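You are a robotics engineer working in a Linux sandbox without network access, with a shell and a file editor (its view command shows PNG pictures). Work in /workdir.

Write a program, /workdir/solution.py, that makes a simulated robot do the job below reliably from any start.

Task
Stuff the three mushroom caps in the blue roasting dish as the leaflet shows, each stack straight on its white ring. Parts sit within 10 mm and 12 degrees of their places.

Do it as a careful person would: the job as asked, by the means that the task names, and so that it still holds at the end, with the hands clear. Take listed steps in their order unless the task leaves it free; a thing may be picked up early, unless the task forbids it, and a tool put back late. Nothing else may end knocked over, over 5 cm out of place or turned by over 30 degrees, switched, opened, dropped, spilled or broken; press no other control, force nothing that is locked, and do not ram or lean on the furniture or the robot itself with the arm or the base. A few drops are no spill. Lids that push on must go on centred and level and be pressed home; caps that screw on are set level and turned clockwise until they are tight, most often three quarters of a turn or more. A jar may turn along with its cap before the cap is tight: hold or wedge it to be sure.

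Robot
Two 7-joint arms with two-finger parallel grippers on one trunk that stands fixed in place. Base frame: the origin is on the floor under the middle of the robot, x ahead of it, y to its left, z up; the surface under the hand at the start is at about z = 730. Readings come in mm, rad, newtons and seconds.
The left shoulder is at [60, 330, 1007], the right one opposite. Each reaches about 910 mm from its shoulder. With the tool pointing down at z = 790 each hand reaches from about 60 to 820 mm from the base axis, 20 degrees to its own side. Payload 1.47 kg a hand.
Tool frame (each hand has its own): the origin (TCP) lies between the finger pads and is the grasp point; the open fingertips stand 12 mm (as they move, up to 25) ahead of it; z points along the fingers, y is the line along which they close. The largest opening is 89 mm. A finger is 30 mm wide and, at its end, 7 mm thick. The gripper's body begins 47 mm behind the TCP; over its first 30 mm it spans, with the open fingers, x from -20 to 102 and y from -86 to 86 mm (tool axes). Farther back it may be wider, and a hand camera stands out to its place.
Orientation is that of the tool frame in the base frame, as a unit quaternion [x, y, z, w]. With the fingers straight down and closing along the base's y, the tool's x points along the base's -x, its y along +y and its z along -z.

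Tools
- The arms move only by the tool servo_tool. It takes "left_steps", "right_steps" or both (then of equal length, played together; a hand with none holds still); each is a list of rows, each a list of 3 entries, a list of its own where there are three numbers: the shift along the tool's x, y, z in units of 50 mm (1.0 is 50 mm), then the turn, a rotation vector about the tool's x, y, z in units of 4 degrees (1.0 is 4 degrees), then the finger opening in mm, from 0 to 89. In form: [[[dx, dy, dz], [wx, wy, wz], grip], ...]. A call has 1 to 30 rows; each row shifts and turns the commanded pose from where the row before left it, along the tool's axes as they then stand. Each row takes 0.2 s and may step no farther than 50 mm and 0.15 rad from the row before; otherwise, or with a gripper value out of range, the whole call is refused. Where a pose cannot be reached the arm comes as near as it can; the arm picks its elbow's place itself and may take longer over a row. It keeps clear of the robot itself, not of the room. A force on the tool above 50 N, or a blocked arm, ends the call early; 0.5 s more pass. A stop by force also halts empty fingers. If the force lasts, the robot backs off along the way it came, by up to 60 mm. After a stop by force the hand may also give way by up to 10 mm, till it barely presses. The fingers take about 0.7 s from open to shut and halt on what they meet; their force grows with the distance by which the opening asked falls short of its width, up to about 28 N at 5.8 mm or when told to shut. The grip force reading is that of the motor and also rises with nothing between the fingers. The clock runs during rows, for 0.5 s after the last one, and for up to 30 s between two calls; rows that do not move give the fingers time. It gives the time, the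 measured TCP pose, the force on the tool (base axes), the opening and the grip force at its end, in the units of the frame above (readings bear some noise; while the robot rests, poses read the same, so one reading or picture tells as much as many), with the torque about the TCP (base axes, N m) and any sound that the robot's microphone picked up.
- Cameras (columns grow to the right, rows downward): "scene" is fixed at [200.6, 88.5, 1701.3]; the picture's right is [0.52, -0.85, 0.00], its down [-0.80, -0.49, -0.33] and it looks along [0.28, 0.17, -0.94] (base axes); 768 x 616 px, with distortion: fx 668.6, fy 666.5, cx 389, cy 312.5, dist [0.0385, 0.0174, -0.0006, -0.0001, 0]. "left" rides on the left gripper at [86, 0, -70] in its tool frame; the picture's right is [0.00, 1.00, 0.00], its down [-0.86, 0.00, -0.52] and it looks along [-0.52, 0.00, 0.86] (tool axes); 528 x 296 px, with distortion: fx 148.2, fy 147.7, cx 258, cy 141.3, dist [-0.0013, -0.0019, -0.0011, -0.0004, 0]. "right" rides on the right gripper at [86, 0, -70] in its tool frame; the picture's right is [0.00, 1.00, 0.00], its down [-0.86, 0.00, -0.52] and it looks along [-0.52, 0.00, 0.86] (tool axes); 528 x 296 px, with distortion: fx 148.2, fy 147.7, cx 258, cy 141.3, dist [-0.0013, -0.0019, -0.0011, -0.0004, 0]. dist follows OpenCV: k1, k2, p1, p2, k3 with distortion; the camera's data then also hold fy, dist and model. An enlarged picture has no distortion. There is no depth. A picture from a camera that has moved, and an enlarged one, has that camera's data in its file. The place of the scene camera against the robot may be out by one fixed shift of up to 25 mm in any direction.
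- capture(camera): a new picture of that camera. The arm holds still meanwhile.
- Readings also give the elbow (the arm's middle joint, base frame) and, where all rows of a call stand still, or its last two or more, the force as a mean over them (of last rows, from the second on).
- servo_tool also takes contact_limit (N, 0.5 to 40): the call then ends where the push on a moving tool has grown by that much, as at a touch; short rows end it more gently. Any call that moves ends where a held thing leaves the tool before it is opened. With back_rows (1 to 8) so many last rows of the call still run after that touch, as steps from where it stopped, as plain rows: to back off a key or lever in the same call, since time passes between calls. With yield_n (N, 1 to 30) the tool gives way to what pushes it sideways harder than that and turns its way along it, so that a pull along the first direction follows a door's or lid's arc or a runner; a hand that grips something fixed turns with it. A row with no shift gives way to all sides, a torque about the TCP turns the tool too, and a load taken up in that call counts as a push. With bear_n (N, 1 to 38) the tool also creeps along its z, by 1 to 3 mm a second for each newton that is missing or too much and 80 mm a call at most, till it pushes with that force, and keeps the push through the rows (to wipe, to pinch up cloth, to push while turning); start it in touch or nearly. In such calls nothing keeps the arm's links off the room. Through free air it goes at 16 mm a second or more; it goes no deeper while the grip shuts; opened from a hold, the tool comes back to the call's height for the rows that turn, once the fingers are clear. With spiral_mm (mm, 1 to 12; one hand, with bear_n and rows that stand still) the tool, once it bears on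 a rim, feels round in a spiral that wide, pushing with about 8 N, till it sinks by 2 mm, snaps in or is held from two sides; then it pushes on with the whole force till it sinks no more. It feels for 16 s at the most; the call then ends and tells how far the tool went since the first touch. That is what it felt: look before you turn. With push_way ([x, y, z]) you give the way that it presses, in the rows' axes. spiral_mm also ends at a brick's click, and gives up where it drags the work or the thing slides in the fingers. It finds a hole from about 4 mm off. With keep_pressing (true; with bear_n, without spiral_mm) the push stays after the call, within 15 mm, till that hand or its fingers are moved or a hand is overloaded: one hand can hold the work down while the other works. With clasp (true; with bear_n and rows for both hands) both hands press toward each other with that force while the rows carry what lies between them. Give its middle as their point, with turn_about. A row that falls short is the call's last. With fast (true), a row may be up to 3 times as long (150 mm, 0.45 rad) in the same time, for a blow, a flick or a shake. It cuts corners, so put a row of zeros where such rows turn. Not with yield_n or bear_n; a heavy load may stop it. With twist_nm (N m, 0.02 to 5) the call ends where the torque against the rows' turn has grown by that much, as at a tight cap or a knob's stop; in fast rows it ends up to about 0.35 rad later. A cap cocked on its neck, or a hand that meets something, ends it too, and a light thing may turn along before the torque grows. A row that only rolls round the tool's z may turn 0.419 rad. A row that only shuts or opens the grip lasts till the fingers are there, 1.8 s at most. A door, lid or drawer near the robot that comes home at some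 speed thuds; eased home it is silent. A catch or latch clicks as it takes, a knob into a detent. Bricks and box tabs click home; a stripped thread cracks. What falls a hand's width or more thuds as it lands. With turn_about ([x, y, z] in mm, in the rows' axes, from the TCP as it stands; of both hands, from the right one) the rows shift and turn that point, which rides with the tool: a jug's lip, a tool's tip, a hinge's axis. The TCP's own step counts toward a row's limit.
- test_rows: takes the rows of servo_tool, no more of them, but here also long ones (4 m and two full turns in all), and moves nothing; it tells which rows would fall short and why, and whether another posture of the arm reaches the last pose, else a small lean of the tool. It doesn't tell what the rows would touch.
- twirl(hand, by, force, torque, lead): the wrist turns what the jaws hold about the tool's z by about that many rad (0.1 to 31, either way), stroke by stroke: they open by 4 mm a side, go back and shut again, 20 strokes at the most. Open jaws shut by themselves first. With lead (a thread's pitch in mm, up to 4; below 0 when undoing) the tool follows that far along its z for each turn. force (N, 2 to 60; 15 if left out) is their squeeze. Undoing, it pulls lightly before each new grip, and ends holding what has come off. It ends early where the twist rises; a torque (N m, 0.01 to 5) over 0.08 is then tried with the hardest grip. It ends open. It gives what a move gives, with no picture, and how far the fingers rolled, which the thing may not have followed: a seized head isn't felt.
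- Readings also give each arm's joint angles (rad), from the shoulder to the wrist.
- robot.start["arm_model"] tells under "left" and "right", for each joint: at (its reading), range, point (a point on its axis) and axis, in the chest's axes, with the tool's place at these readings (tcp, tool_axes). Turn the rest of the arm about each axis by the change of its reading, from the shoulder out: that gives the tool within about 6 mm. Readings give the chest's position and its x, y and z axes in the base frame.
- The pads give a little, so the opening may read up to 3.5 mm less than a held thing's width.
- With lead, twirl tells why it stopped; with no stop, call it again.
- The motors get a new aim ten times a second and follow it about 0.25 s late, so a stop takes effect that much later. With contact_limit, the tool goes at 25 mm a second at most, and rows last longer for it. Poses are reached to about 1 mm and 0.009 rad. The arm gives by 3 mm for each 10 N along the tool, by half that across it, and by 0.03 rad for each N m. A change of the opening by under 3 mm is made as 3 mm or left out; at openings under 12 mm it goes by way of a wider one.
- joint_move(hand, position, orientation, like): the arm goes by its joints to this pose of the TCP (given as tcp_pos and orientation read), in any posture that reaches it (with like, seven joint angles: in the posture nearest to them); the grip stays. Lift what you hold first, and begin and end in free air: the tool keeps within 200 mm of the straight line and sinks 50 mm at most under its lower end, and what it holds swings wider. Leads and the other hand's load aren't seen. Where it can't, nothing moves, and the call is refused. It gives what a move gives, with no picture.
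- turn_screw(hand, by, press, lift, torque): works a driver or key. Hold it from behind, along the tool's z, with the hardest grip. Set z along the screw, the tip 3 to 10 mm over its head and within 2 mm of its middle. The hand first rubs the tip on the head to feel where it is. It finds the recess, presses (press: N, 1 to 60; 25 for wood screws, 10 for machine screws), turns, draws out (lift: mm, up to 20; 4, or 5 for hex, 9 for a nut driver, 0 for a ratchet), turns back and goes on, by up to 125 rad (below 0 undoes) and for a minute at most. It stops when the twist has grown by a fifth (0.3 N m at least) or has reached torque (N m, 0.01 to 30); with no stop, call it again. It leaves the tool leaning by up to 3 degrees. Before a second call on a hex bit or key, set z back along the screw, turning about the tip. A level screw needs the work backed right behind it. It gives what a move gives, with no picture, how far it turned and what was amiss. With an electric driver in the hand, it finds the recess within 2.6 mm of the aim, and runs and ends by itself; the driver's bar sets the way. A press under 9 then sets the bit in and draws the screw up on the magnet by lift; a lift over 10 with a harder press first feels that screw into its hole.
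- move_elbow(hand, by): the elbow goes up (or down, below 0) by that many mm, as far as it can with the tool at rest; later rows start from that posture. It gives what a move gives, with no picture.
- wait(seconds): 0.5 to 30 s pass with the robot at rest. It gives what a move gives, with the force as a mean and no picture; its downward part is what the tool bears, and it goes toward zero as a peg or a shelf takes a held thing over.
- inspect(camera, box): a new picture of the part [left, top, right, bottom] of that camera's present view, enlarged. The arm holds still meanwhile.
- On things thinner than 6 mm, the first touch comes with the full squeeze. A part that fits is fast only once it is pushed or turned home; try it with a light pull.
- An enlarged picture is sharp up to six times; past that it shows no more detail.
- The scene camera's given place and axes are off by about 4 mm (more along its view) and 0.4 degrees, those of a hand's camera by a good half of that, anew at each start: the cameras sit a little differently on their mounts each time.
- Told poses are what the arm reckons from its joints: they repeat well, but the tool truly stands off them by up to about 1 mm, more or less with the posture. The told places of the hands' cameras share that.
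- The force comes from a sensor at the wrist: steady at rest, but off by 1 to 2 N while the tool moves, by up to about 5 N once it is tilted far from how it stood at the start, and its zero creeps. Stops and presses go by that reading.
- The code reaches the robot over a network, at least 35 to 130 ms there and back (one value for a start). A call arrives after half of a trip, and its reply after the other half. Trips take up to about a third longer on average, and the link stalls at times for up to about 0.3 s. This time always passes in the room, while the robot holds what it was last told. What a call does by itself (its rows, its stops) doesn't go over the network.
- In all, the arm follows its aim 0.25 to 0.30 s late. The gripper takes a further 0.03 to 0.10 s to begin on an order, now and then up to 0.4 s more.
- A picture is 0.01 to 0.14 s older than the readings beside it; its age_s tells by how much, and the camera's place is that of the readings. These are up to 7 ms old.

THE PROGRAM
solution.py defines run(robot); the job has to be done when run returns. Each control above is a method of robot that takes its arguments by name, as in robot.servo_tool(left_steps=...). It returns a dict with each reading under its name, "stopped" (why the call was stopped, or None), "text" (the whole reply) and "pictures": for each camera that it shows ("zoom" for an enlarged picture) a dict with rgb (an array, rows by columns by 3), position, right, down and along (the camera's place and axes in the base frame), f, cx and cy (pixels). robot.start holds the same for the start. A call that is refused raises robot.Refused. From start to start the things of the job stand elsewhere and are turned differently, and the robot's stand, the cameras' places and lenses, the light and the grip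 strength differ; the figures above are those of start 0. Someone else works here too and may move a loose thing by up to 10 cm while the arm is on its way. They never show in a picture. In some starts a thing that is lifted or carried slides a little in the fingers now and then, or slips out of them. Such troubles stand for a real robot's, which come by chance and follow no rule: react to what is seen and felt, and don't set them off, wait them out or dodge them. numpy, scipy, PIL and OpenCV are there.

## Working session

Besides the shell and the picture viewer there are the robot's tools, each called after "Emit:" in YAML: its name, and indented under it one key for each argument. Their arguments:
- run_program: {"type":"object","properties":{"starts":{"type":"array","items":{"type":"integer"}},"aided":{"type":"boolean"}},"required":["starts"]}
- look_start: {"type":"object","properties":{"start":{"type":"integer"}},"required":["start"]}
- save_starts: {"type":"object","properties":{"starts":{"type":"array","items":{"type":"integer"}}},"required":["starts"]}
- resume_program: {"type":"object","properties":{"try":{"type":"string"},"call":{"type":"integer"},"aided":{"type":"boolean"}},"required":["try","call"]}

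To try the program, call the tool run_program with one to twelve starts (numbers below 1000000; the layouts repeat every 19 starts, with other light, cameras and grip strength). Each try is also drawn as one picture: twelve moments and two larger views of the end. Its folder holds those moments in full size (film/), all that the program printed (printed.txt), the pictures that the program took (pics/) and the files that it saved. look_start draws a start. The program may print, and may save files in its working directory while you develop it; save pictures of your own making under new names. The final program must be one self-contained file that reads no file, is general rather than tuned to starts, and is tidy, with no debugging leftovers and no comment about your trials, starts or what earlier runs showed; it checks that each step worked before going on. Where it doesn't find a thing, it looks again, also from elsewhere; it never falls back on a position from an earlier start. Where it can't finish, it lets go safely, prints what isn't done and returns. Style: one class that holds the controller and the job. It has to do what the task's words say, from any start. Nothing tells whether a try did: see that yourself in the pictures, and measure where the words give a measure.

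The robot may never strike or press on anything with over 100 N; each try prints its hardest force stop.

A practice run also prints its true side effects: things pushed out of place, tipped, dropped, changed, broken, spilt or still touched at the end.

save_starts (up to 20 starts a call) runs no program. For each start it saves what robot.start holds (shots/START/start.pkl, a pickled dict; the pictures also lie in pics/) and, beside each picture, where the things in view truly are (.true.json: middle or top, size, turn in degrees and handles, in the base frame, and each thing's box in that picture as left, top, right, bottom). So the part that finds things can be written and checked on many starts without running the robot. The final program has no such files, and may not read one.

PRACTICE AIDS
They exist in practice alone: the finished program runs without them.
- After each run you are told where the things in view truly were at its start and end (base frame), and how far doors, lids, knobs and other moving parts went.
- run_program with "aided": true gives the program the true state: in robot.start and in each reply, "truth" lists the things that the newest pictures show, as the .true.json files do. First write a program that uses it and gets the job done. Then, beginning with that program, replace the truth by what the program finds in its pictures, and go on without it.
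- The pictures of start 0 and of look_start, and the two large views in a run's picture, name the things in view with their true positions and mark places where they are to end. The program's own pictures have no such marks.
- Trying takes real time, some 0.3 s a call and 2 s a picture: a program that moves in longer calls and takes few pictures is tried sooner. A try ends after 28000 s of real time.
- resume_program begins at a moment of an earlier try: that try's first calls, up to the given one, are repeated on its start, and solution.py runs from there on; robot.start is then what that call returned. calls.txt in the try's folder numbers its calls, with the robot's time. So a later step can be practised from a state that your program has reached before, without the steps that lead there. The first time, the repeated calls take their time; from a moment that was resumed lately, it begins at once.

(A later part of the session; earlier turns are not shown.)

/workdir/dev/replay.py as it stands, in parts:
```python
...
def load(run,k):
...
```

```bash
cd /workdir; sed -n 330,700p dev/main.py
```

```text
        light, rose, warm = tone[..., 0], tone[..., 1], tone[..., 2]
        if kind in ("patty", "tomato"):
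            return soft(rose - 0.27, 0.1) * soft(warm - 0.2, 0.1)
        if kind == "dish":
            return soft(-0.3 - warm, 0.1) * soft(0.35 - rose, 0.1)
        neutral = soft((0.28 if kind == "cap" else 0.17) - warm, 0.08) * soft(warm + 0.28, 0.08)
        return neutral * soft(0.13 - rose, 0.06) * soft(light - 4.45, 0.25)

    @staticmethod
    def make_grid(lowest, highest, step):
        x, y = np.meshgrid(*[np.arange(a, b, step) for a, b in zip(lowest, highest)], indexing="ij")
        return np.dstack([x, y, np.full_like(x, DISH.rim)])

    def top_view(self, view, grid):
        """The view's tones on a level grid, where it sees the grid, and how well."""
        sight = view.position - grid
        clear = (self.sample(view, view.clear, grid) > 0.99).astype(np.float32)
        return self.sample(view, view.tone, grid), clear, (300 * sight[..., 2] / (sight ** 2).sum(-1)) ** 2

    def find_dish(self, views, lowest, highest, step):
        """The blue rectangle of the dish's size: its centre, its long axis and the way to its front."""
        grid = self.make_grid(lowest, highest, step)
        total = weight = 1e-6
        for view in views:
            tone, clear, worth = self.top_view(view, grid)
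            total, weight = total + self.likeness("dish", tone) * clear * worth, weight + clear * worth
        blue = (total / np.maximum(weight, 1e-3)).astype(np.float32)
        half = int(200 / step)
        x, y = step * np.mgrid[-half:half + 1, -half:half + 1]
        best = Record(score=0.3, centre=None)
        for yaw in np.radians(np.arange(0, 180, 2)):
            beyond = np.maximum(abs(x * np.cos(yaw) + y * np.sin(yaw)) - DISH.length / 2,
                                abs(y * np.cos(yaw) - x * np.sin(yaw)) - DISH.width / 2)
            bands = [(beyond > low) & (beyond <= high) for low, high in ((-100, 0), (-14, 0), (0, 14))]
            kernel = sum(gain * band / band.sum() for gain, band in zip((0.2, 0.8, -1.0), bands))
            score = cv2.filter2D(blue, -1, kernel, borderType=cv2.BORDER_CONSTANT)
            if score.max() > best.score:
                best = Record(score=score.max(), centre=grid[np.unravel_index(score.argmax(), score.shape)],
                              along=np.array([np.cos(yaw), np.sin(yaw), 0.0]),
                              front=np.array([-np.sin(yaw), np.cos(yaw), 0.0]))
        return None if best.centre is None else best

    def disc_scores(self, tone, clear, step):
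        """For each grid point, how much it looks like the middle of a red, a white or a hollow round."""
        x, y = step * np.mgrid[-24:25, -24:25]
        radii = np.hypot(x, y)

        def mean(image, inner, outer, sector=True):
            kernel = ((radii >= inner) & (radii <= outer) & sector).astype(np.float32)
            kernel /= kernel.sum()
            seen, total = (cv2.filter2D(a, -1, kernel, borderType=cv2.BORDER_CONSTANT) for a in (clear, image * clear))
            return np.where(seen > 0.6, total / np.maximum(seen, 0.6), np.nan)

        red, white, pale = (self.likeness(kind, tone) for kind in ("patty", "cheese", "cap"))
        around = [mean(white, 26, 34, sector) for sector in (x > abs(y), -x > abs(y), y > abs(x), -y > abs(x))]
        lip = mean(tone[..., 0], 24, 33) - mean(tone[..., 0], 40, 46)
        return np.array([
            np.minimum(mean(red, 0, 20) + 0.25, mean(red, 18, 26) + 0.1).clip(0, 1) - mean(red, 33, 41),
            np.minimum(mean(white, 0, 10), mean(white, 10, 18)) - (np.mean(around, 0) + np.max(around, 0)) / 2,
            np.minimum(mean(pale, 0, 18), mean(pale, 18, 35)) * np.tanh(2 * lip) - mean(pale, 41, 46) / 2,
            mean((tone[..., 1] + tone[..., 2]) / 2, 0, 22)])

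    def spot_parts(self, views):
        """Rough places of all that looks like a part, the likeliest first."""
        step = 2.0
        grid = self.make_grid(self.dish.centre[:2] - [460, 480], self.dish.centre[:2] + [280, 480], step)
        total = weight = 0.0
        for view in views:
            tone, clear, worth = self.top_view(view, grid)
            scores = self.disc_scores(tone, clear, step)
            total, weight = total + np.nan_to_num(scores) * worth, weight + np.isfinite(scores) * worth
        *scores, redness = (total / np.maximum(weight, 0.1)).astype(np.float32)
        found = []
        for colour, score in zip(("red", "cheese", "cap"), scores):
            for i, j in np.argwhere((score == cv2.dilate(score, np.ones((31, 31)))) & (score > 0.2)):
                kind = colour if colour != "red" else "tomato" if redness[i, j] > 0.66 else "patty"
                doubt = max(0.0, apart(grid[i, j], self.dish.centre) - 420) / 300
                doubt += 0.25 * sum(apart(grid[i, j], centre) < 20 for centre in self.empty_places)
                found.append(Record(kind=kind, centre=grid[i, j] - UP * PARTS[kind].height / 3, normal=UP,
                                    score=score[i, j] - doubt, shunned=[], misses=0))
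        return sorted(found, key=lambda part: -part.score)

    @staticmethod
    def outline(kind, view, centres, normals, count=40):
        """Points on the edges of a round part as the view sees them, and the way outward."""
        shape = PARTS[kind]
        centre, normal = centres[:, None], normals[:, None]
        steps = np.arange(count)[:, None] * 2 * np.pi / count

        def around(axis):
            first = unit(np.cross(axis, view.axes[1] + 0.3 * view.axes[2]))
            return np.cos(steps) * first + np.sin(steps) * np.cross(axis, first)

        points, outward = [], []
        if shape.rounding:
            sight = centre - view.position
            lean = np.minimum(shape.radius / np.linalg.norm(sight, axis=-1, keepdims=True), 1.0)
            out = around(unit(sight)) * np.sqrt(1 - lean ** 2) - unit(sight) * lean
            rise = (out * normal).sum(-1, keepdims=True)
            points.append(centre + (shape.radius - shape.rounding) * unit(out - rise * normal)
                          + (shape.height / 2 - shape.rounding) * np.sign(rise) * normal + shape.rounding * out)
            outward.append(out)
        for radius, height in shape.circles:
            outward.append(around(normal))
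            points.append(centre + radius * outward[-1] + height * normal)
        return np.concatenate(points, 1), np.concatenate(outward, 1)

    def edge_image(self, kind, view, centre, gap):
        depth = max((centre - view.position) @ view.axes[2], 50.0)
        layers = np.dstack([view.tone, self.likeness(kind, view.tone)]).astype(np.float32)
        return cv2.GaussianBlur(layers, (0, 0), max(0.7 * gap * view.fx / depth, 0.7))

    def edge_scores(self, kind, view, image, centres, normals, gap):
        """How sharply the view changes across each outline point, and whether that point is in sight."""
        points, outward = self.outline(kind, view, centres, normals)
        inner, outer = points - gap * outward, points + gap * outward
        change = self.sample(view, image, inner) - self.sample(view, image, outer)
        strength = np.linalg.norm(change[..., :3] * PARTS[kind].weights, axis=-1)
        clear = np.minimum(self.sample(view, view.clear, inner), self.sample(view, view.clear, outer))
        return strength / (strength + 0.25) + PARTS[kind].own * change[..., 3], clear

    def fit(self, kind, views, centre, normal=UP, spread=(6, 6, 6, 0.25, 0.25), prior=None):
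        """The pose near a guess whose outline best matches the views, by narrowing random search."""
        random = np.random.default_rng(0)
        states = np.r_[centre, normal[:2] / normal[2]] + random.normal(size=(1500, 5)) * spread
        for gap, rounds in ((3.0, 3), (1.5, 3), (0.7, 4)):
            pairs = [(view, self.edge_image(kind, view, centre, gap)) for view in views]
            for _ in range(rounds):
                centres, normals = states[:, :3], unit(np.c_[states[:, 3:], np.ones(len(states))])
                scored = [self.edge_scores(kind, *pair, centres, normals, gap) for pair in pairs]
                score, clear = (np.concatenate(values, 1) for values in zip(*scored))
                merit = (score * clear + 0.3 * (1 - clear)).mean(1) - (prior(centres, normals) if prior else 0)
                order = np.argsort(-merit)
                elite, best = states[order[:30]], order[0]
                scatter = 0.6 * np.cov(elite.T) + np.diag(np.minimum(spread, [gap / 6] * 3 + [gap / 100] * 2) ** 2)
                noise = random.multivariate_normal(np.zeros(5), scatter, 300)
                states = np.r_[elite[:8], elite[random.integers(0, 15, 300)] + noise]
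        quality = (score[best] * clear[best]).sum() / max(clear[best].sum(), 0.4 * clear[best].size)
        return Record(kind=kind, centre=centres[best], normal=normals[best], quality=quality, merit=merit[best],
                      sure=quality > PARTS[kind].sure)

    def settle_tilt(self, found, views):
        """Tries the part lying level and leaning each way, as outlines alone leave look-alike tilts."""
        level = self.fit(found.kind, views, found.centre, spread=(2, 2, 2, 0, 0))
        leaning = [self.fit(found.kind, views, found.centre, unit(lean), (2, 2, 2, 0.12, 0.12))
                   for lean in circle(UP, UP, 0.45, 5)]
        best = max(leaning + [found], key=lambda one: one.merit)
        return best if best.merit > level.merit + 0.06 else level

    # ---------------------------------------------------------------- planning

    @staticmethod
    def cells(points):
        return np.clip(np.round((points[..., :2] - MAP.origin) / MAP.cell), 0, np.array(MAP.shape) - 1).astype(int)

    def map_tall_things(self, clouds):
        """Notes the height of what stands well over the food; stray points and the parked arms are left out."""
        solids = []
        for points in clouds:
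            points = points[(points[:, 2] > TABLE + 75) & (points[:, 0] > PARKING[0] + 150)]
            voxels, counts = np.unique(points // 12, axis=0, return_counts=True)
            solids.append(12 * voxels[counts >= 5] + 6)
        solid = np.concatenate(solids)
        solid = solid[KDTree(solid).query_ball_point(solid, 30, return_length=True) >= 8]
        offsets = solid - self.dish.centre
        solid = solid[(abs(offsets @ self.dish.along) > DISH.length / 2 + 20)
                      | (offsets @ self.dish.front < -DISH.width / 2 - 10)]
        tall = np.zeros(MAP.shape, np.float32)
        np.maximum.at(tall, tuple(self.cells(solid).T), solid[:, 2] + 6)
        for index, (margin, gap) in enumerate(((7, 31), (15, 31), (31, 51), (51, 75))):
            grown = cv2.dilate(tall, cv2.getStructuringElement(cv2.MORPH_ELLIPSE, (margin, margin)))
            self.tall[index] = cv2.morphologyEx(grown, cv2.MORPH_CLOSE, np.ones((1, gap)))

    def height_maps(self, leave_out=()):
        """Heights of all known things with ever wider margins, each map with the cost of dipping into it."""
        parts = [part for part in self.loose + [part for seat in self.seats for part in seat.stack]
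                 if not any(part is other for other in leave_out)]
        shapes = [(rims(part), True) for part in parts]
        if self.dish:
            corners = [self.dish.centre + (a * DISH.length * self.dish.along + b * DISH.width * self.dish.front) / 2
                       for a, b in product((-1, 1), repeat=2)]
            shapes.append((np.array(corners), False))
        shapes.sort(key=lambda shape: shape[0][:, 2].max())
        maps = []
        for margin in (1.0, 5.0, 12.0):
            heights = np.full(MAP.shape, TABLE + 0.5, np.float32)
            for points, filled in shapes:
                hull = cv2.convexHull(self.cells(points)[:, ::-1].astype(np.int32))
                top = points[:, 2].max() + margin - 1
                if filled:
                    cv2.fillConvexPoly(heights, hull, top)
                cv2.polylines(heights, [hull], True, top, int(2 * margin / MAP.cell))
            maps.append(heights)
        solid, near, close, wide = self.tall
        return [(np.maximum(maps[0], solid), HOPELESS), (near + 5, 30.0), (close + 15, 8.0), (maps[1], 4.0),
                (np.maximum(maps[2], wide + 25), 1.0)]

    @staticmethod
    def hand_points(opening):
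        """Points on the fingers, the gripper's body, the camera and the wrist, in the tool frame."""
        gap, tip = opening / 2, tip_reach(opening)
        profile = [(gap, tip), (gap + 7, tip), (gap + 11, tip - 18), (gap + 20, tip - 32), (gap + 40, -47)]
        points = [(x, side * y, z) for x in (-15, -5, 5, 15) for side in (-1, 1) for y, z in profile]
        points += product((-20, 6, 32), np.linspace(-86, 86, 9), (-47,))
        points += product((55, 80, 102), (-20, 0, 20), (-55, -90))
        return np.concatenate([points] + [circle(UP * z, UP, 50, 12) for z in (-100, -160, -220)])

    def crowding(self, maps, points, positions, axes):
        """For each pose, the cost of how near these points of the tool come to things."""
        points = positions[:, None] + points @ axes.transpose(0, 2, 1)
        i, j = np.moveaxis(self.cells(points), -1, 0)
        return sum(cost * (points[..., 2] < heights[i, j]).any(1) for heights, cost in maps)

    def strain(self, hand, positions, axes):
        """For each pose, the cost of how near it takes the arm to its limits."""
        side, pointing = SIDES[hand], axes[:, :, 2]
        flange = positions - 247 * pointing - SHOULDER * [1, side, 1]
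        along = (flange * pointing).sum(1)
        stretch = np.hypot(along, np.linalg.norm(np.cross(flange, pointing), axis=1) - 76)
        yaws = np.array([self.heading(hand, one)[0] for one in axes])
        twist = abs(np.degrees(side * (yaws - np.arctan2(flange[:, 1], flange[:, 0]))) - 165)
        cost = np.maximum(stretch - 600, 0) / 15 + np.maximum(250 - stretch, 0) / 30 + np.maximum(twist - 110, 0) / 20
        cost += np.maximum(-side * positions[:, 1] - 40, 0) / 40
        return cost + HOPELESS * ((stretch > 640) | (twist > 150) | (side * yaws < -0.7) | (side * yaws > 5.1))

    def effort(self, hand, axes):
        """A small cost for each orientation by how far the hand has to turn, and for a change of hands."""
        now = self.heading(hand, self.pose(hand)[1])[0]
        return np.array([abs(self.heading(hand, one)[0] - now) for one in axes]) / 6 + 0.7 * (hand != self.hand)

    @staticmethod
    def shortlist(plans):
        """The few best workable plans of each hand, the best first."""
        plans = sorted((plan for plan in plans if plan.cost < HOPELESS), key=lambda plan: plan.cost)
        return [plan for k, plan in enumerate(plans) if sum(other.hand == plan.hand for other in plans[:k]) < 4]

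    def look_plans(self, point):
        """Ways to see a point from three sides."""
        maps, points, plans = self.height_maps(), self.hand_points(WIDE_OPEN), []
        upright = turn(YAWS[::2, None] * UP) @ DOWN
        for hand, (back, pitch, extra) in product(SIDES, ((66, 0, 0.0), (30, 0, 1.0), (0, 0, 2.0), (-25, 25, 4.0))):
            axes = upright @ turn([0, np.radians(pitch), 0])
            camera = axes @ self.mounts[hand].position
            spots = [point + upright @ [back, aside, -158] - camera for aside in (-90, 90, 0)]
            costs = np.max([self.strain(hand, p, axes) + self.crowding(maps, points, p, axes) for p in spots], 0)
            for k, cost in enumerate(costs + extra + self.effort(hand, axes)):
                plans.append(Record(cost=cost, hand=hand, poses=[(p[k], axes[k]) for p in spots]))
        return plans

    @staticmethod
    def holds(kind):
        """Ways to hold a part, each as the part in the tool frame: a cap by its rim, the rest across."""
        shape = PARTS[kind]
        grip = shape.openings[1]
        tip = tip_reach(grip)
        if kind == "cap":
            return [Record(kind=kind, centre=np.array([0, aside, tip - shape.bite]), normal=-UP, cost=0.0, grip=grip)
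                    for aside in (-43.5, 43.5)]
        holds = []
        for pitch in np.radians([0, 10, -10, 20, -20, 30, 40]):
            aside = -np.clip(25 * pitch, -7, 7)
            past = (shape.bite - (15 - abs(aside)) * abs(np.sin(pitch))) / np.cos(pitch)
            # Slanted pads touch less of the heavy patty, so they shut a little further on it.
            holds.append(Record(kind=kind, centre=np.array([aside, 0, tip - past]), cost=8 * abs(pitch),
                                normal=np.array([np.sin(pitch), 0, -np.cos(pitch)]),
                                grip=grip - 1 if kind == "patty" and pitch else grip))
        return holds

    @staticmethod
    def hold_poses(hold, centre, normal, yaws=YAWS):
        """The tool's poses, one for each yaw, that put the held part at this centre with this normal."""
        axes = turn(swing(UP, normal)) @ turn(yaws[:, None] * UP) @ DOWN @ turn(swing(hold.normal, -UP))
        return centre - axes @ hold.centre, axes

    def pick_plans(self, part):
        """For each hand and hold, the best way to take a part."""
        maps, points, plans = self.height_maps([part]), self.hand_points(PARTS[part.kind].openings[0]), []
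        for hand, hold in product(SIDES, self.holds(part.kind)):
            positions, axes = self.hold_poses(hold, part.centre, part.normal)
            costs = np.max([self.strain(hand, p, axes) + self.crowding(maps, points, p, axes)
                            for p in (positions, positions + HOVER * part.normal)], 0)
            costs += hold.cost + self.effort(hand, axes)
            if angle(part.normal, UP) > 7:
                costs += 40 * abs(axes[:, 2, 1])
            for line in part.shunned:
                costs += 12 * (axes[:, :, 1] @ line) ** 4
            k = costs.argmin()
            plans.append(Record(cost=costs[k], hand=hand, hold=hold, pose=(positions[k], axes[k])))
        return plans

    @staticmethod
    def place_of(kind, seat):
        """Where the middle of a part belongs: a patty in the cap's hollow, the rest over ring and stack alike."""
        below = seat.stack[-1].centre if seat.stack else seat.centre
        middle = below if kind == "patty" else (below + seat.centre) / 2
        return np.r_[middle[:2], DISH.floor + PARTS[kind].base + PARTS[kind].height / 2]

    def place_plan(self, hand, hold, seat, maps, yaws=YAWS, shift=0.0):
        """The best way to set a held part on a seat's stack, and the pose before the dish to start it from."""
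        points = self.hand_points(PARTS[hold.kind].openings[2])
        positions, axes = self.hold_poses(hold, self.place_of(hold.kind, seat) + shift + UP, UP, yaws)
        if hold.kind != "cap":
            fingertips = positions[0, 2] + (points @ axes[0, 2]).min()
            positions = positions + UP * max(0.0, DISH.floor + PARTS["cap"].height - 2 - fingertips)
        lift = UP * (HOVER + 5 if hold.kind == "cap" else 20.0)
        staging = positions + lift + 110 * self.dish.front
        camera = staging + axes @ self.mounts[hand].position
        costs = np.max([self.strain(hand, p, axes) + self.crowding(maps, points, p, axes)
                        for p in (positions, positions + lift, staging)], 0) + apart(camera, seat.centre) / 80
        k = costs.argmin()
        return Record(cost=costs[k], hand=hand, yaw=yaws[k], pose=(positions[k], axes[k]),
                      above=(positions[k] + lift, axes[k]), staging=(staging[k], axes[k]))

    def transfer_plans(self, parts, seats):
        """For each part and seat, the ways to take the part, each with the cost of the whole transfer."""
        picks = [self.pick_plans(part) for part in parts]
        table = {}
        for j, seat in enumerate(seats):
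            maps = self.height_maps(seat.stack + parts)
            places = [self.place_plan(pick.hand, pick.hold, seat, maps) for pick in picks[0]]
            for i, plans in enumerate(picks):
                table[i, j] = [Record(cost=pick.cost + place.cost, hand=pick.hand, hold=pick.hold, pose=pick.pose,
                                      onward=[place.staging, place.pose]) for pick, place in zip(plans, places)]
        return table

    def choose(self, parts, seats):
        """The easiest move of the best way to share these parts among these seats."""
        costs = {pair: min(plan.cost for plan in plans) for pair, plans in self.transfer_plans(parts, seats).items()}
        sharings = [list(enumerate(order)) for order in permutations(range(len(seats)), len(parts))]
        pairs = min(sharings, key=lambda sharing: sum(costs[pair] for pair in sharing))
        i, j = min(pairs, key=lambda pair: costs[pair] + 3 * parts[pair[0]].misses)
        return parts[i], seats[j]

    # ----------------------------------------------------------------- looking

    def look(self, point, radius):
        """Close views of a point from up to three sides."""
        for plan in self.shortlist(self.look_plans(point)):
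            hand, poses = plan.hand, plan.poses
            self.use(hand)
            if self.opening[hand] != WIDE_OPEN:
                self.set_jaws(hand, WIDE_OPEN)
            poses[:2] = sorted(poses[:2], key=lambda pose: apart(pose[0], self.pose(hand)[0]))
            if self.travel(hand, poses[0], then=poses[1:]):
                views = [self.snap(hand, point, radius + 32)]
                return views + [self.snap(hand, point, radius + 32) for pose in (poses[2], poses[1])
                                if self.travel(hand, pose)]
        return []

    def measure(self, kind, views, guess, spread):
        """The pose of a thing of this kind that the views show near the guess, or None."""
        if len(views) < 2:
            return None
        found = self.fit(kind, views, guess, spread=spread)
        if not found.sure or apart(found.centre, guess) > 9:
            found = max(found, self.fit(kind, views, found.centre, spread=spread), key=lambda one: one.quality)
        sunk = found.centre[2] < TABLE + PARTS[kind].height / 2 - 7
        return found if found.sure and not sunk and np.linalg.norm(found.centre - guess) < 55 else None

    def locate(self, kind, guess):
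        """Looks for a loose part near the guess, and once more if it is at the edge of the pictures."""
        for _ in range(2):
            views = self.look(guess, PARTS[kind].radius)
            found = self.measure(kind, views, guess, (7, 7, 6, 0.25, 0.25))
            if found is None:
                return None
            if apart(found.centre, guess) < 18:
                break
            guess = found.centre
        return self.settle_tilt(found, views)
```

```bash
cd /workdir; sed -n 700,1100p dev/main.py; cat dev/wrap.py dev/inject.py dev/exp_resume.py dev/mk.sh
```

```text
    def survey(self):
        """Finds the dish, the loose parts and the tall things. Each survey looks from other places."""
        for hand in SIDES:
            self.park(hand)
        scene = self.make_view(self.call("capture", camera="scene")["pictures"]["scene"])
        rough = self.find_dish([scene], (200, -600), (1050, 800), 5.0) or self.dish
        middle = rough.centre if rough else np.array([self.robot.start["left_tcp_pos"][0] + 180, 100.0, TABLE])
        middle = middle + np.array([(0, 0, 0), (-25, -60, 0), (-10, 70, 0)][self.surveys % 3])
        self.surveys += 1
        views, clouds = [], []
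        for hand, stations in (("right", ((-230, -260), (-80, -260))), ("left", ((-230, 180), (-230, -20), (-90, 20)))):
            self.use(hand)
            pictures = []
            for (ahead, aside), offset in product(stations, (20, -20)):
                goal = np.array([middle[0] + ahead, middle[1] + aside + SIDES[hand] * offset, TABLE + 260])
                self.move(hand, [(goal, DOWN)], step=48.0)
                pictures.append((self.call("capture", camera=hand)["pictures"][hand], self.pose(hand),
                                 self.readings[f"{hand}_grip_width"]))
            errors = [self.mount_error(self.hand_view(hand, *picture)) for picture in pictures]
            self.mount_errors[hand] = self.mount_errors[hand] + np.median(errors, 0)
            seen = [self.hand_view(hand, *picture) for picture in pictures]
            clouds += [self.stereo(*pair) for pair in zip(seen[::2], seen[1::2])]
            views += seen
        dish = self.find_dish(views, middle[:2] - 400, middle[:2] + 400, 3.0)
        if dish is None:
            return False
        if self.dish is None or apart(dish.centre, self.dish.centre) > 9 or angle(dish.along, self.dish.along) > 4:
            self.dish = dish
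            for seat, index in zip(self.seats, (-1, 0, 1)):
                self.shift_seat(seat, dish.centre + index * DISH.spacing * dish.along)
        self.map_tall_things(clouds)
        found = self.spot_parts(views)
        self.sort_parts(found)
        if not all([self.read_seat(seat) for seat in self.seats if not seat.known]):
            return False
        self.sort_parts(found)
        return True

    @staticmethod
    def shift_seat(seat, centre):
        for part in seat.stack:
            part.centre = part.centre + (centre - seat.centre) * [1, 1, 0]
        seat.centre, seat.known = centre, False

    def read_seat(self, seat):
        """Sees what lies on top at a seat, from the part that is due there down to the bare ring."""
        due = list(LAYERS[len(seat.stack):self.level + 1])
        kinds = due + [part.kind for part in seat.stack[::-1]] + ["ring"]
        seat.stack.append(Record(kind=kinds[0], centre=self.place_of(kinds[0], seat), normal=UP))
        views = self.look(seat.stack[-1].centre, PARTS[kinds[0]].radius + 8)
        seat.stack.pop()
        self.forget(seat.astray)
        for kind in kinds:
            below = Record(centre=seat.centre, stack=seat.stack[:max(0, (("ring",) + LAYERS).index(kind) - 1)])
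            place = self.place_of(kind, below)
            found = self.measure(kind, views, place, (7, 7, 1, 0, 0) if kind == "ring" else (5, 5, 3, 0.05, 0.05))
            if found is None or found.centre[2] < place[2] - 6:
                continue
            if kind == "ring":
                seat.centre = found.centre
            elif kind not in due and not seat.known:
                self.shift_seat(seat, seat.centre + found.centre - seat.stack[len(below.stack)].centre)
            elif not self.sits_well(found, place, below, min(6.5 + seat.mends / 2, 9.0)):
                seat.astray = Record(**vars(found), shunned=seat.shunned, misses=0)
                self.loose.append(seat.astray)
            seat.stack = below.stack + ([] if kind == "ring" or seat.astray else [found])
            seat.known = True
            return True
        return False

    @staticmethod
    def sits_well(part, place, seat, tolerance):
        """Whether a part is over the ring and the part below it, and has sunk to its height."""
        offset = max(apart(part.centre, other.centre) for other in [seat] + seat.stack[-1:])
        return part.centre[2] < place[2] + 5.5 and offset < tolerance

    def sort_parts(self, found):
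        """Keeps the likeliest of the spotted things, as many of each kind as are still to be stacked."""
        earlier, self.loose = self.loose, [seat.astray for seat in self.seats if seat.astray]
        for part in found:
            seated = any(apart(part.centre, seat.centre) < (25 if part.kind in ("patty", "tomato") else 40)
                         for seat in self.seats)
            twice = any(apart(part.centre, other.centre) < 32 for other in self.loose)
            covered = self.tall[1][tuple(self.cells(part.centre))] > TABLE
            wanted = sum(len(seat.stack) <= LAYERS.index(part.kind) for seat in self.seats)
            if not (seated or twice or covered) and len(self.loose_parts(part.kind)) < wanted:
                self.loose.append(part)
                for other in earlier:
                    if other.kind == part.kind and apart(part.centre, other.centre) < 15:
                        part.shunned, part.misses = other.shunned, other.misses

    def loose_parts(self, kind):
        return [part for part in self.loose if part.kind == kind]

    def forget(self, part):
        self.loose = [other for other in self.loose if other is not part]
        for seat in self.seats:
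            if seat.astray is part:
                seat.astray = None

    def check_hold(self, hand):
        """Sees whether the part is still between the fingers, and notes how it sits there."""
        hold, (position, axes) = self.held, self.pose(hand)
        centre, normal = position + axes @ hold.centre, axes @ hold.normal
        view = self.snap(hand, centre, PARTS[hold.kind].radius + 25)

        def prior(centres, normals):
            shift, lean = (centres - centre) @ axes, (normals - normal) @ axes
            return ((shift / [70, 12, 70]) ** 2).sum(1) + ((lean / [2.0, 0.8, 2.0]) ** 2).sum(1)

        found = self.fit(hold.kind, [view], centre, normal, (3, 3, 3, 0.15, 0.15), prior)
        if found.quality < PARTS[hold.kind].sure + 0.1 or np.linalg.norm(found.centre - centre) > 18:
            if self.settle_jaws(hand) < FELT:
                self.held = None
            return self.held is not None
        # One picture tells the direction of the part far better than its distance.
        centre = view.position + unit(found.centre - view.position) * np.linalg.norm(centre - view.position)
        self.held = Record(kind=hold.kind, centre=(centre - position) @ axes,
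                           normal=found.normal @ axes if angle(found.normal, normal) > 18 else hold.normal)
        return True

    def seat_shift(self, hand, target):
        """How far off this hand sees the seat, past the held part; None if no seat is where it was measured."""
        view = self.snap(hand)
        self.cover(view, rims(self.held))
        for seat in sorted(self.seats, key=lambda seat: apart(seat.centre, target.centre)):
            top = seat.stack[-1] if seat.stack else Record(kind="ring", centre=seat.centre)
            centre = np.r_[top.centre[:2], self.place_of(top.kind, seat)[2]]
            found = self.fit(top.kind, [view], centre, spread=(3, 3, 0, 0, 0))
            if found.quality > 0.85 * PARTS[top.kind].sure and apart(found.centre, centre) < 6.5:
                return (found.centre - centre) * (0.7 if seat is target and found.sure else 0.0)
        return None

    # ----------------------------------------------------------------- the job

    def settle_jaws(self, hand):
        """Waits till the fingers rest and gives their mean force."""
        widths, forces = [], []
        while len(widths) < 10 and (len(widths) < 4 or np.ptp(widths[-4:]) > 0.9 or np.ptp(forces[-4:]) > 3):
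            self.call("wait", seconds=0.5)
            widths.append(self.readings[f"{hand}_grip_width"])
            forces.append(self.readings[f"{hand}_gripper_force"])
        return np.mean(forces[-4:])

    def squeeze(self, hand, part, hold):
        """Shuts the fingers no further than it takes to feel the part, as soft food dents."""
        grip = hold.grip - (part.misses > 1)
        for opening, enough in zip(range(grip, grip - 3, -1), (2 * FELT, 2 * FELT, FELT)):
            if opening < grip:
                self.set_jaws(hand, PARTS[part.kind].openings[0])
            self.set_jaws(hand, opening)
            if self.settle_jaws(hand) > enough:
                return True
        return False

    def let_go(self, hand, kind, way=UP):
        self.held = None
        self.set_jaws(hand, PARTS[kind].openings[2])
        self.call("wait", seconds=0.5)
        position, axes = self.pose(hand)
        self.move(hand, [(position + 14 * way, axes)], step=3.5)
        self.move(hand, [(position + HOVER * way, axes)], step=15.0)

    def pick(self, part, seat):
        """Takes a located part in a way that also serves for the seat; gives the plan, or None."""
        shape = PARTS[part.kind]
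        for ahead, plan in product((True, False), self.shortlist(self.transfer_plans([part], [seat])[0, 0])):
            hand, (position, axes) = plan.hand, plan.pose
            hover = position + HOVER * part.normal, axes
            self.use(hand)
            if self.travel(hand, hover, then=[plan.pose, hover, *plan.onward] if ahead else [plan.pose]):
                break
        else:
            return None
        self.set_jaws(hand, shape.openings[0])
        view = self.snap(hand, part.centre, shape.radius + 30)
        seen = self.fit(part.kind, [view], part.centre, part.normal, (3, 3, 0, 0, 0))
        if seen.quality < 0.8 * shape.sure or apart(seen.centre, part.centre) > 5:
            return None
        position = position + (seen.centre - part.centre) / 2
        hover = position + HOVER * part.normal, axes
        self.move(hand, [(position + (shape.height / 2 + shape.bite + 8) * part.normal, axes)], step=12.0)
        self.move(hand, [(position, axes)], step=2.0, contact_limit=2.5)
        short = (self.pose(hand)[0] - position) @ part.normal
        if self.readings["stopped"] and short < 3:
            self.move(hand, [(position + (short + 2) * part.normal, axes)])
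        if short >= 3:
            part.shunned.append(axes[:, 1])
        if short >= 3 or not self.squeeze(hand, part, plan.hold):
            self.set_jaws(hand, shape.openings[0])
            self.move(hand, [hover], step=8.0)
            return None
        plan.pose = self.pose(hand)
        self.held = plan.hold
        self.forget(part)
        if any(self.move(hand, [hover], step=6.0) for _ in range(3)) and self.check_hold(hand):
            return plan
        self.loose.append(part)
        if self.held:
            self.put_back(hand, plan.pose, part)
        return None

    def carry(self, hand, goal):
        """Brings the held part to a pose, looking at it whenever the hand is stopped on the way."""
        for _ in range(6):
            if self.travel(hand, goal):
                return True
            if not self.check_hold(hand):
                break
        return False

    def put_back(self, hand, pose, part):
        position, axes = pose
        if self.carry(hand, (position + HOVER * part.normal, axes)):
            self.move(hand, [(position + 2 * part.normal, axes)], step=3.0, contact_limit=2.0)
            self.let_go(hand, part.kind, part.normal)
        elif self.held:
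            self.set_down(hand)

    def set_down(self, hand):
        """Lowers the held part gently onto whatever is beneath it."""
        position, axes = self.pose(hand)
        room = (position + rims(self.held) @ axes.T)[:, 2].min() - TABLE
        self.move(hand, [(position - room * UP, axes)], step=4.0, contact_limit=2.0)
        self.let_go(hand, self.held.kind)

    def deliver(self, plan, part, seat):
        """Carries the held part along the front of the dish and sets it on the seat."""
        hand, maps = plan.hand, self.height_maps(seat.stack)
        place = self.place_plan(hand, self.held, seat, maps)
        (position, axes), staging = self.pose(hand), place.staging
        behind = (staging[0] - position) @ self.dish.front
        corners = [(position + behind * self.dish.front, axes)] if behind > 40 and part.kind != "cap" else []
        shift = self.seat_shift(hand, seat) if all(self.carry(hand, pose) for pose in corners + [staging]) else None
        if not (self.held and self.check_hold(hand)):
            return False
        if shift is not None:
            place = self.place_plan(hand, self.held, seat, maps, np.array([place.yaw]), shift)
        if shift is None or not (self.reachable(hand, [place.above, place.pose])
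                                 and any(self.move(hand, [place.above], step=18.0) for _ in range(4))):
            self.put_back(hand, plan.pose, part)
            part.shunned.append(plan.pose[1][:, 1])
            self.loose.append(part)
            return False
        position, axes = place.pose
        self.move(hand, [(position + 8 * UP, axes)], step=6.0, contact_limit=3.0)
        for _ in range(3):
            self.move(hand, [(position - 3 * UP * (part.kind == "cap"), axes)], step=1.5, contact_limit=2.0)
            if "left the tool" not in (self.readings["stopped"] or ""):
                break
        self.let_go(hand, part.kind)
        return True

    def stack_one(self, part, seat):
        """Tries to bring one part to a seat and tells whether the known places still hold."""
        found = self.locate(part.kind, part.centre)
        if found is None:
            self.empty_places.append(part.centre)
            self.forget(part)
            return False
        part.centre, part.normal = found.centre, found.normal
        plan = self.pick(part, seat)
        if plan is None:
            part.misses += 1
            return part.misses % 3 > 0
        if not self.deliver(plan, part, seat):
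            for other in self.seats:
                other.known = False
            return False
        return self.read_seat(seat) and (len(seat.stack) > self.level or seat.astray is not None)

    def slide(self, patty, seat):
        """Draws a patty to the middle of its cap under light fingertips, as no finger fits in beside it."""
        opening, maps = 16, self.height_maps(seat.stack + [patty])
        touch = Record(kind="patty", centre=UP * (tip_reach(opening) + PARTS["patty"].height / 2), normal=-UP)
        way = ((seat.centre + seat.stack[-1].centre) / 2 - patty.centre) * [1, 1, 0]
        for plan in self.shortlist([self.place_plan(hand, touch, seat, maps) for hand in SIDES]):
            hand, axes = plan.hand, plan.pose[1]
            top = patty.centre - axes @ touch.centre
            self.use(hand)
            self.set_jaws(hand, opening)
            if self.travel(hand, (top + 30 * UP, axes), then=[(top, axes), plan.pose]):
                self.move(hand, [(top + 12 * UP, axes)], step=6.0, contact_limit=2.0)
                self.move(hand, [(top - 4 * UP, axes)], step=1.5, contact_limit=2.0)
                self.move(hand, [(self.pose(hand)[0] + way, axes)], step=1.0, bear_n=3.0)
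                self.move(hand, [(self.pose(hand)[0] + HOVER * UP, axes)], step=8.0)
                return True
        return False

    def mend(self, seat):
        """Sets right a part that lies badly on its seat and tells whether the known places still hold."""
        part = seat.astray
        seat.mends += 1
        in_cap = part.kind == "patty" and apart(part.centre, seat.stack[-1].centre) < 24
        known = self.slide(part, seat) if in_cap else self.stack_one(part, seat)
        self.forget(part)
        return self.read_seat(seat) and known

    def stack_all(self):
        """Works layer by layer, surveying anew after every surprise, and looks at each finished stack again."""
        known, checked = False, False
        for _ in range(45):
            self.level = min(len(seat.stack) for seat in self.seats)
            if self.level == len(LAYERS):
                if checked:
                    return
                known = checked = all([self.read_seat(seat) for seat in self.seats])
                if not known:
                    self.survey()
                continue
            checked = False
            seats = [seat for seat in self.seats if len(seat.stack) == self.level]
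            parts = self.loose_parts(LAYERS[self.level])
            astray = [seat for seat in seats if seat.astray]
            if not (known and parts):
                if self.surveys == MOST_SURVEYS:
                    return
                known = self.survey()
            elif astray:
                known = self.mend(astray[0])
            else:
                known = self.stack_one(*self.choose(parts[:len(seats)], seats))

    def run(self):
        try:
            self.stack_all()
        except self.robot.Refused as refusal:
            print(f"The robot refused a call: {refusal}")
            if self.held:
                self.set_down(self.hand)
        for hand in SIDES:
            self.park(hand)
        for number, seat in enumerate(self.seats, 1):
            if len(seat.stack) < len(LAYERS):
                print(f"Not done: stack {number} lacks its {', '.join(LAYERS[len(seat.stack):])}.")


def run(robot):
    MushroomStuffer(robot).run()


# ======================= dev wrapper =======================
import pickle, time, traceback, sys
NAMES = {'cap': 'mushroom cap', 'patty': 'lamb patty', 'tomato': 'tomato slice', 'cheese': 'goat cheese round', 'ring': 'roasting dish'}
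np.set_printoptions(precision=1, suppress=True, linewidth=200)
class Dev(MushroomStuffer):
    def __init__(s, robot):
        s.f = open('log.txt', 'w'); s.g = open('moves.txt', 'w'); s.n = 0; s.fits = []; s.depth = 0; s.picn = 0
        super().__init__(robot)
    def log(s, *a):
        print('%4d %6.1f' % (s.n, s.readings['time']), '  ' * s.depth + ' '.join(str(x) for x in a), file=s.f, flush=True)
    def call(s, control, **k):
        r = super().call(control, **k); s.n += 1
        h = k.get('camera') or k.get('hand') or ('left' if 'left_steps' in k else 'right' if 'right_steps' in k else s.hand)
        if h not in SIDES: h = 'left'
        rd = s.readings; p, R = s.pose(h)
        print(s.n, rd['time'], control, h, len(k.get(h + '_steps', [])), p, 'yaw %.0f lean %.0f' % (np.degrees(s.heading(h, R)[0]), np.degrees(np.linalg.norm(s.heading(h, R)[1]))), 'F', rd[h + '_wrist_force'], 'w', s.opening[h], rd[h + '_grip_width'], rd[h + '_gripper_force'], 'elb', rd[h + '_elbow'], 'J', np.round(rd[h + '_joint angles'], 1), r.get('stopped') or '', [x for x in r if 'sound' in x and r[x]] and r.get('sound', ''), file=s.g, flush=True)
        if r.get('stopped'): s.log('STOP', h, r['stopped'][:110], p)
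        for key in r:
            if 'sound' in key and r[key]: s.log('SOUND', r[key])
        return r
    def reachable(s, hand, corners):
        ok = super().reachable(hand, corners); s.n += 1
        if not ok: s.log('unreachable', hand, corners[2][0], 'J', np.round(s.readings[hand + '_joint angles'], 1), s.last_test[30:130] if hasattr(s, 'last_test') else '')
        return ok
    def move(s, hand, corners, step=40.0, **o):
        ok = super().move(hand, corners, step, **o)
        if not ok and not s.readings['stopped']: s.log('SHORT', hand, corners[-1][0], s.pose(hand)[0])
        return ok
    def true(s, kind, centre):
        T = [t for t in s.readings.get('truth') or [] if t['name'] == NAMES[kind]]
        if not T: return None
        if kind == 'ring':
            t = T[0]; a = np.radians(t['yaw']); T = [dict(centre=np.r_[np.array(t['centre'][:2]) + i * 105 * np.array([np.cos(a), np.sin(a)]), 737], tilt=0) for i in (-1, 0, 1)]
        return min(T, key=lambda t: np.linalg.norm(np.array(t['centre']) - centre))
    def fit(s, kind, views, centre, normal=UP, spread=(6, 6, 6, .25, .25), prior=None, **k):
        r = super().fit(kind, views, centre, normal, spread, prior, **k)
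        if sys._getframe(1).f_code.co_name in ('settle_tilt', '<listcomp>'): return r
        t = s.true(kind, r.centre); who = sys._getframe(1).f_code.co_name; who = sys._getframe(2).f_code.co_name if who == 'measure' else who
        s.log('fit', who, kind, len(views), 'q %.2f' % r.quality, r.centre, 'tilt %.0f' % angle(r.normal, UP), 'from guess', r.centre - centre, ('err %s tt %s' % (r.centre - t['centre'], t['tilt'])) if t else '', getattr(r, 'note', ''))
        s.fits.append(dict(n=s.n, who=who, kind=kind, centre=centre, normal=normal, spread=spread, result=r, truth=s.readings.get('truth'), views=[{k: (v if k != 'clear' else np.packbits(v > .5)) for k, v in vars(w).items() if k not in ('tone', 'rgb')} | dict(jpg=cv2.imencode('.png', w.rgb)[1]) for w in views]))
        return r
    def settle_tilt(s, found, views):
        r = super().settle_tilt(found, views); t = s.true(r.kind, r.centre)
        d = angle(r.normal, UP); tt = min(t['tilt'], 180 - t['tilt']) if t else d
        if d > 0 or tt > 3: s.log('tilt %.0f true %s' % (d, tt), 'TILTWRONG' if abs(d - tt) > 6 else '')
        return r
def traced(name, show):
    def method(s, *a, **k):
        t = time.process_time(); s.log('>', name, show(s, *a)); s.depth += 1
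        try: r = getattr(MushroomStuffer, name)(s, *a, **k)
        finally: s.depth -= 1
        s.log('<', name, r if isinstance(r, (bool, np.bool_, float)) or r is None else 'ok' if not hasattr(r, 'hand') else (r.hand, 'cost %.1f' % r.cost, r.hold.centre, r.hold.normal, 'yaw %.0f' % np.degrees(s.heading(r.hand, r.pose[1])[0])), 'cpu %.1f' % (time.process_time() - t),
              [(p.kind, p.centre.round().tolist(), round(float(getattr(p, 'score', 0)), 2)) for p in s.loose] if name == 'survey' else '')
        return r
    setattr(Dev, name, method)
traced('survey', lambda s: '')
traced('stack_one', lambda s, p, seat: f'{p.kind} {p.centre} -> {seat.centre}')
traced('pick', lambda s, p, seat: '')
traced('deliver', lambda s, *a: '')
traced('put_back', lambda s, *a: '')
traced('read_seat', lambda s, seat: (seat.centre, [p.kind for p in seat.stack], seat.known))
_settle = MushroomStuffer.settle_jaws
def settle(s, hand):
    r = _settle(s, hand); s.log('jaws', s.opening[hand], s.readings[hand + '_grip_width'], 'force %.2f' % r); return r
Dev.settle_jaws = settle
class Spy:
    def __init__(s, robot): s._r = robot; s.job = None
    def __getattr__(s, k): return getattr(s._r, k)
    def test_rows(s, **k):
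        r = s._r.test_rows(**k); s.job.last_test = r['text']; print('test', r['text'][:150], file=s.job.g); return r
def run(robot):
    spy = Spy(robot); job = Dev(spy); spy.job = job
    try: job.run()
    except Exception: job.log(traceback.format_exc()); print(traceback.format_exc()[-600:])
    job.log('END', job.mount_errors)
    pickle.dump(job.fits, open('fits.pkl', 'wb'))


class Faulty(Dev):
    def __init__(s, robot):
        super().__init__(robot)
        s.rng = np.random.default_rng(int(abs(robot.start['left_tcp_pos'][0] * 10) + robot.start['pictures']['scene']['rgb'].sum()) % 100000)
        s.count = {}
        s.off = {k: s.rng.integers(1, 4) for k in ('cap', 'tomato', 'cheese')}
        s.shake = (LAYERS[s.rng.integers(4)], s.rng.integers(1, 4))
        s.log('FAULTS', s.off, s.shake)
    def deliver(s, plan, part, seat):
        n = s.count[part.kind] = s.count.get(part.kind, 0) + 1
        s.bias = np.zeros(3)
        if s.off.get(part.kind) == n:
            a = s.rng.uniform(0, 7); s.bias = np.r_[np.cos(a), np.sin(a), 0] * s.rng.uniform(9, 15); s.log('FAULT off', s.bias)
        return super().deliver(plan, part, seat)
    def pick(s, part, seat):
        r = super().pick(part, seat)
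        if r and s.shake == (part.kind, s.count.get(part.kind, 0) + 1):
            a = s.rng.uniform(0, 7); d = np.r_[np.cos(a), np.sin(a), 0] * s.rng.uniform(15, 45); s.log('FAULT dish', d)
            s.dish.centre = s.dish.centre + d
            for seat in s.seats:
                s.shift_seat(seat, seat.centre + d); seat.known = True
        return r
    def seat_shift(s, hand, target):
        r = super().seat_shift(hand, target)
        return r if r is None else r + s.bias
Dev = Faulty


def run(robot):
    spy = Spy(robot); spy.start = dict(robot.start); P = {}
    for h in SIDES: r = robot.capture(camera=h); P[h] = r['pictures'][h]; spy.start.update(r)
    spy.start['pictures'] = P
    s = Dev(spy); spy.job = s; s.hand = 'left'
    seat = s.seats[0]; seat.centre = np.array([630.3, 107.1, 737]); seat.stack = [Record(kind='cap', centre=np.array([631., 108, 750]), normal=UP), Record(kind='patty', centre=np.array([627., 98, 758]), normal=UP)]
    s.dish = Record(centre=np.array([638, 213, 752.]), along=unit(np.array([.05, 1, 0])), front=unit(np.array([-1, .05, 0])))
    t = s.true('tomato', np.array([326, 220, 745.]))
    part = Record(kind='tomato', centre=np.array([326, 220.5, 745.5]), normal=unit(np.array([-np.sin(.35), 0, np.cos(.35)])), shunned=[], misses=0)
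    for plan in sorted(s.transfer_plans([part], [seat])[0, 0], key=lambda p: p.cost)[:9]:
        p, R = plan.pose; hover = p + HOVER * part.normal, R
        if plan.hand == 'left':
            print(plan.hand, round(plan.cost, 1), plan.hold.normal, np.degrees(s.heading('left', R)[0]).round(), s.reachable('left', [hover, plan.pose, hover]), s.reachable('left', [hover, plan.pose, hover, *plan.onward]), s.last_test[:150])
        else: print(plan.hand, plan.cost)
#!/bin/bash
cd /workdir; cat dev/main.py dev/wrap.py > solution.py; python3 -c "import ast;ast.parse(open('solution.py').read())"
```

```bash
cd /workdir; ls; ls tries 2>/dev/null | tail -30; ls */021_start133 2>/dev/null; d=$(dirname $(find . -name moves.txt | grep 022_start152)); echo $d; grep -v '^test' $d/moves.txt | sed -n '20,24p'; cat dev/summ.py; cat dev/ed.py
```

```text
dev
mont.py
pics
runs
shots
solution.py
start0
calls.txt
film
film.png
fits.pkl
log.txt
moves.txt
pics
printed.txt
solution.py
./runs/022_start152
23 36.0 capture left 0 [414.6 413.  990.9] yaw -0 lean 0 F [0.3, 0.5, 0.4] w 89 88.7 0.1 elb [-10.1, 445.8, 1272.1] J [ 0.7 -0.6 -0.8  2.3 -0.4  1.3 -3. ]  []
24 36.8 servo_tool left 1 [414.7 375.7 989.1] yaw 0 lean 0 F [0.3, -0.1, 0.2] w 89 88.7 0.0 elb [-4.8, 442.1, 1274.9] J [ 0.8 -0.6 -0.8  2.3 -0.4  1.3 -2.9]  []
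25 36.8 capture left 0 [414.7 375.7 989.1] yaw 0 lean 0 F [0.3, -0.1, 0.2] w 89 88.7 0.0 elb [-4.8, 442.1, 1274.9] J [ 0.8 -0.6 -0.8  2.3 -0.4  1.3 -2.9]  []
26 38.2 servo_tool left 4 [415.2 214.9 989.7] yaw 0 lean 0 F [0.2, 0.1, 0.5] w 89 88.7 0.1 elb [38.0, 404.1, 1294.0] J [ 0.9 -0.4 -0.5  2.3 -0.2  1.2 -2.6]  []
27 38.2 capture left 0 [415.2 214.9 989.7] yaw 0 lean 0 F [0.2, 0.1, 0.5] w 89 88.7 0.1 elb [38.0, 404.1, 1294.0] J [ 0.9 -0.4 -0.5  2.3 -0.2  1.2 -2.6]  []
import sys,glob,re
for f in sorted(glob.glob(f'/workdir/runs/{sys.argv[1]}/log.txt')):
    print('==',f.split('/')[3]); L=open(f).read().split('\n'); sv=0; un=0
    for l in L:
        t=re.sub(r'\s+',' ',l)
        q=re.search(r' q ([-\d.]+)',t); q=float(q.group(1)) if q else None
        show=False
        if '> survey' in t: sv+=1; show=sv>1
        if 'unreachable' in t: un+=1; show=len(sys.argv)>2
        if re.search('TILTWRONG|STOP|SHORT|SOUND|Traceback|Error|< pick None|False|put_back None',t) and '> read_seat' not in t: show=True
        if 'changed by as much' in t and len(sys.argv)<=2: show=False
        if q is not None and q<.5: show=True
        if 'jaws' in t and re.search(r'force (0\.[0-3]|[2-9]\d\.)',t): show=True
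        if show: print(t.replace('stopped in row','row').replace('; the commanded pose is now the measured one','')[:150])
    print('   surveys',sv,'unreachable',un,L[-2][:12])
class Ed:
    def __init__(e,f='/workdir/dev/main.py'): e.f=f; e.s=open(f).read()
    def between(e,a,b,new):
        i=e.s.index(a); j=e.s.index(b,i); e.s=e.s[:i]+new+e.s[j:]
    def rep(e,a,b):
        assert e.s.count(a)==1,(a,e.s.count(a)); e.s=e.s.replace(a,b)
    def save(e): open(e.f,'w').write(e.s)
```

```bash
cd /workdir; cat > dev/j6.py <<'E'
import re,glob,numpy as np,pickle
from scipy.spatial.transform import Rotation as Ro
st=pickle.load(open(sorted(glob.glob('shots/*/start.pkl'))[0],'rb'))
M=st['arm_model']
print(M['left'].keys() if isinstance(M['left'],dict) else M['left'])
print(M['left'])
E
python3 dev/j6.py | head -30
```

```text
dict_keys(['at', 'range', 'point', 'axis', 'slides', 'tcp', 'tool_axes'])
{'at': [1.32837, -0.54978, -1.065, 2.25689, -0.50841, 1.21841, -2.61817], 'range': [[-3.05433, 3.05433], [-2.02458, 2.05949], [-3.05433, 3.05433], [-0.05236, 3.15905], [-3.05433, 3.05433], [-1.65806, 3.10669], [-3.05433, 3.05433]], 'point': [[60.0, 330.0, 0.0], [60.0, 330.0, 0.0], [23.2, 478.6, 249.8], [73.0, 468.6, 263.1], [390.6, 328.9, 208.8], [390.6, 328.9, 208.8], [456.5, 290.9, 111.8]], 'axis': [[0.0, 0.0, -1.0], [0.9708, 0.2401, 0.0], [0.1254, -0.5073, -0.8526], [0.2914, 0.8403, -0.4571], [-0.8132, 0.4692, 0.3443], [0.4997, 0.8662, -0.0001], [-0.0008, 0.0005, 1.0]], 'slides': [False, False, False, False, False, False, False], 'tcp': [456.6, 290.8, -38.0], 'tool_axes': [[-1.0, -0.0002, -0.0008], [-0.0002, 1.0, -0.0005], [0.0008, -0.0005, -1.0]]}
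```

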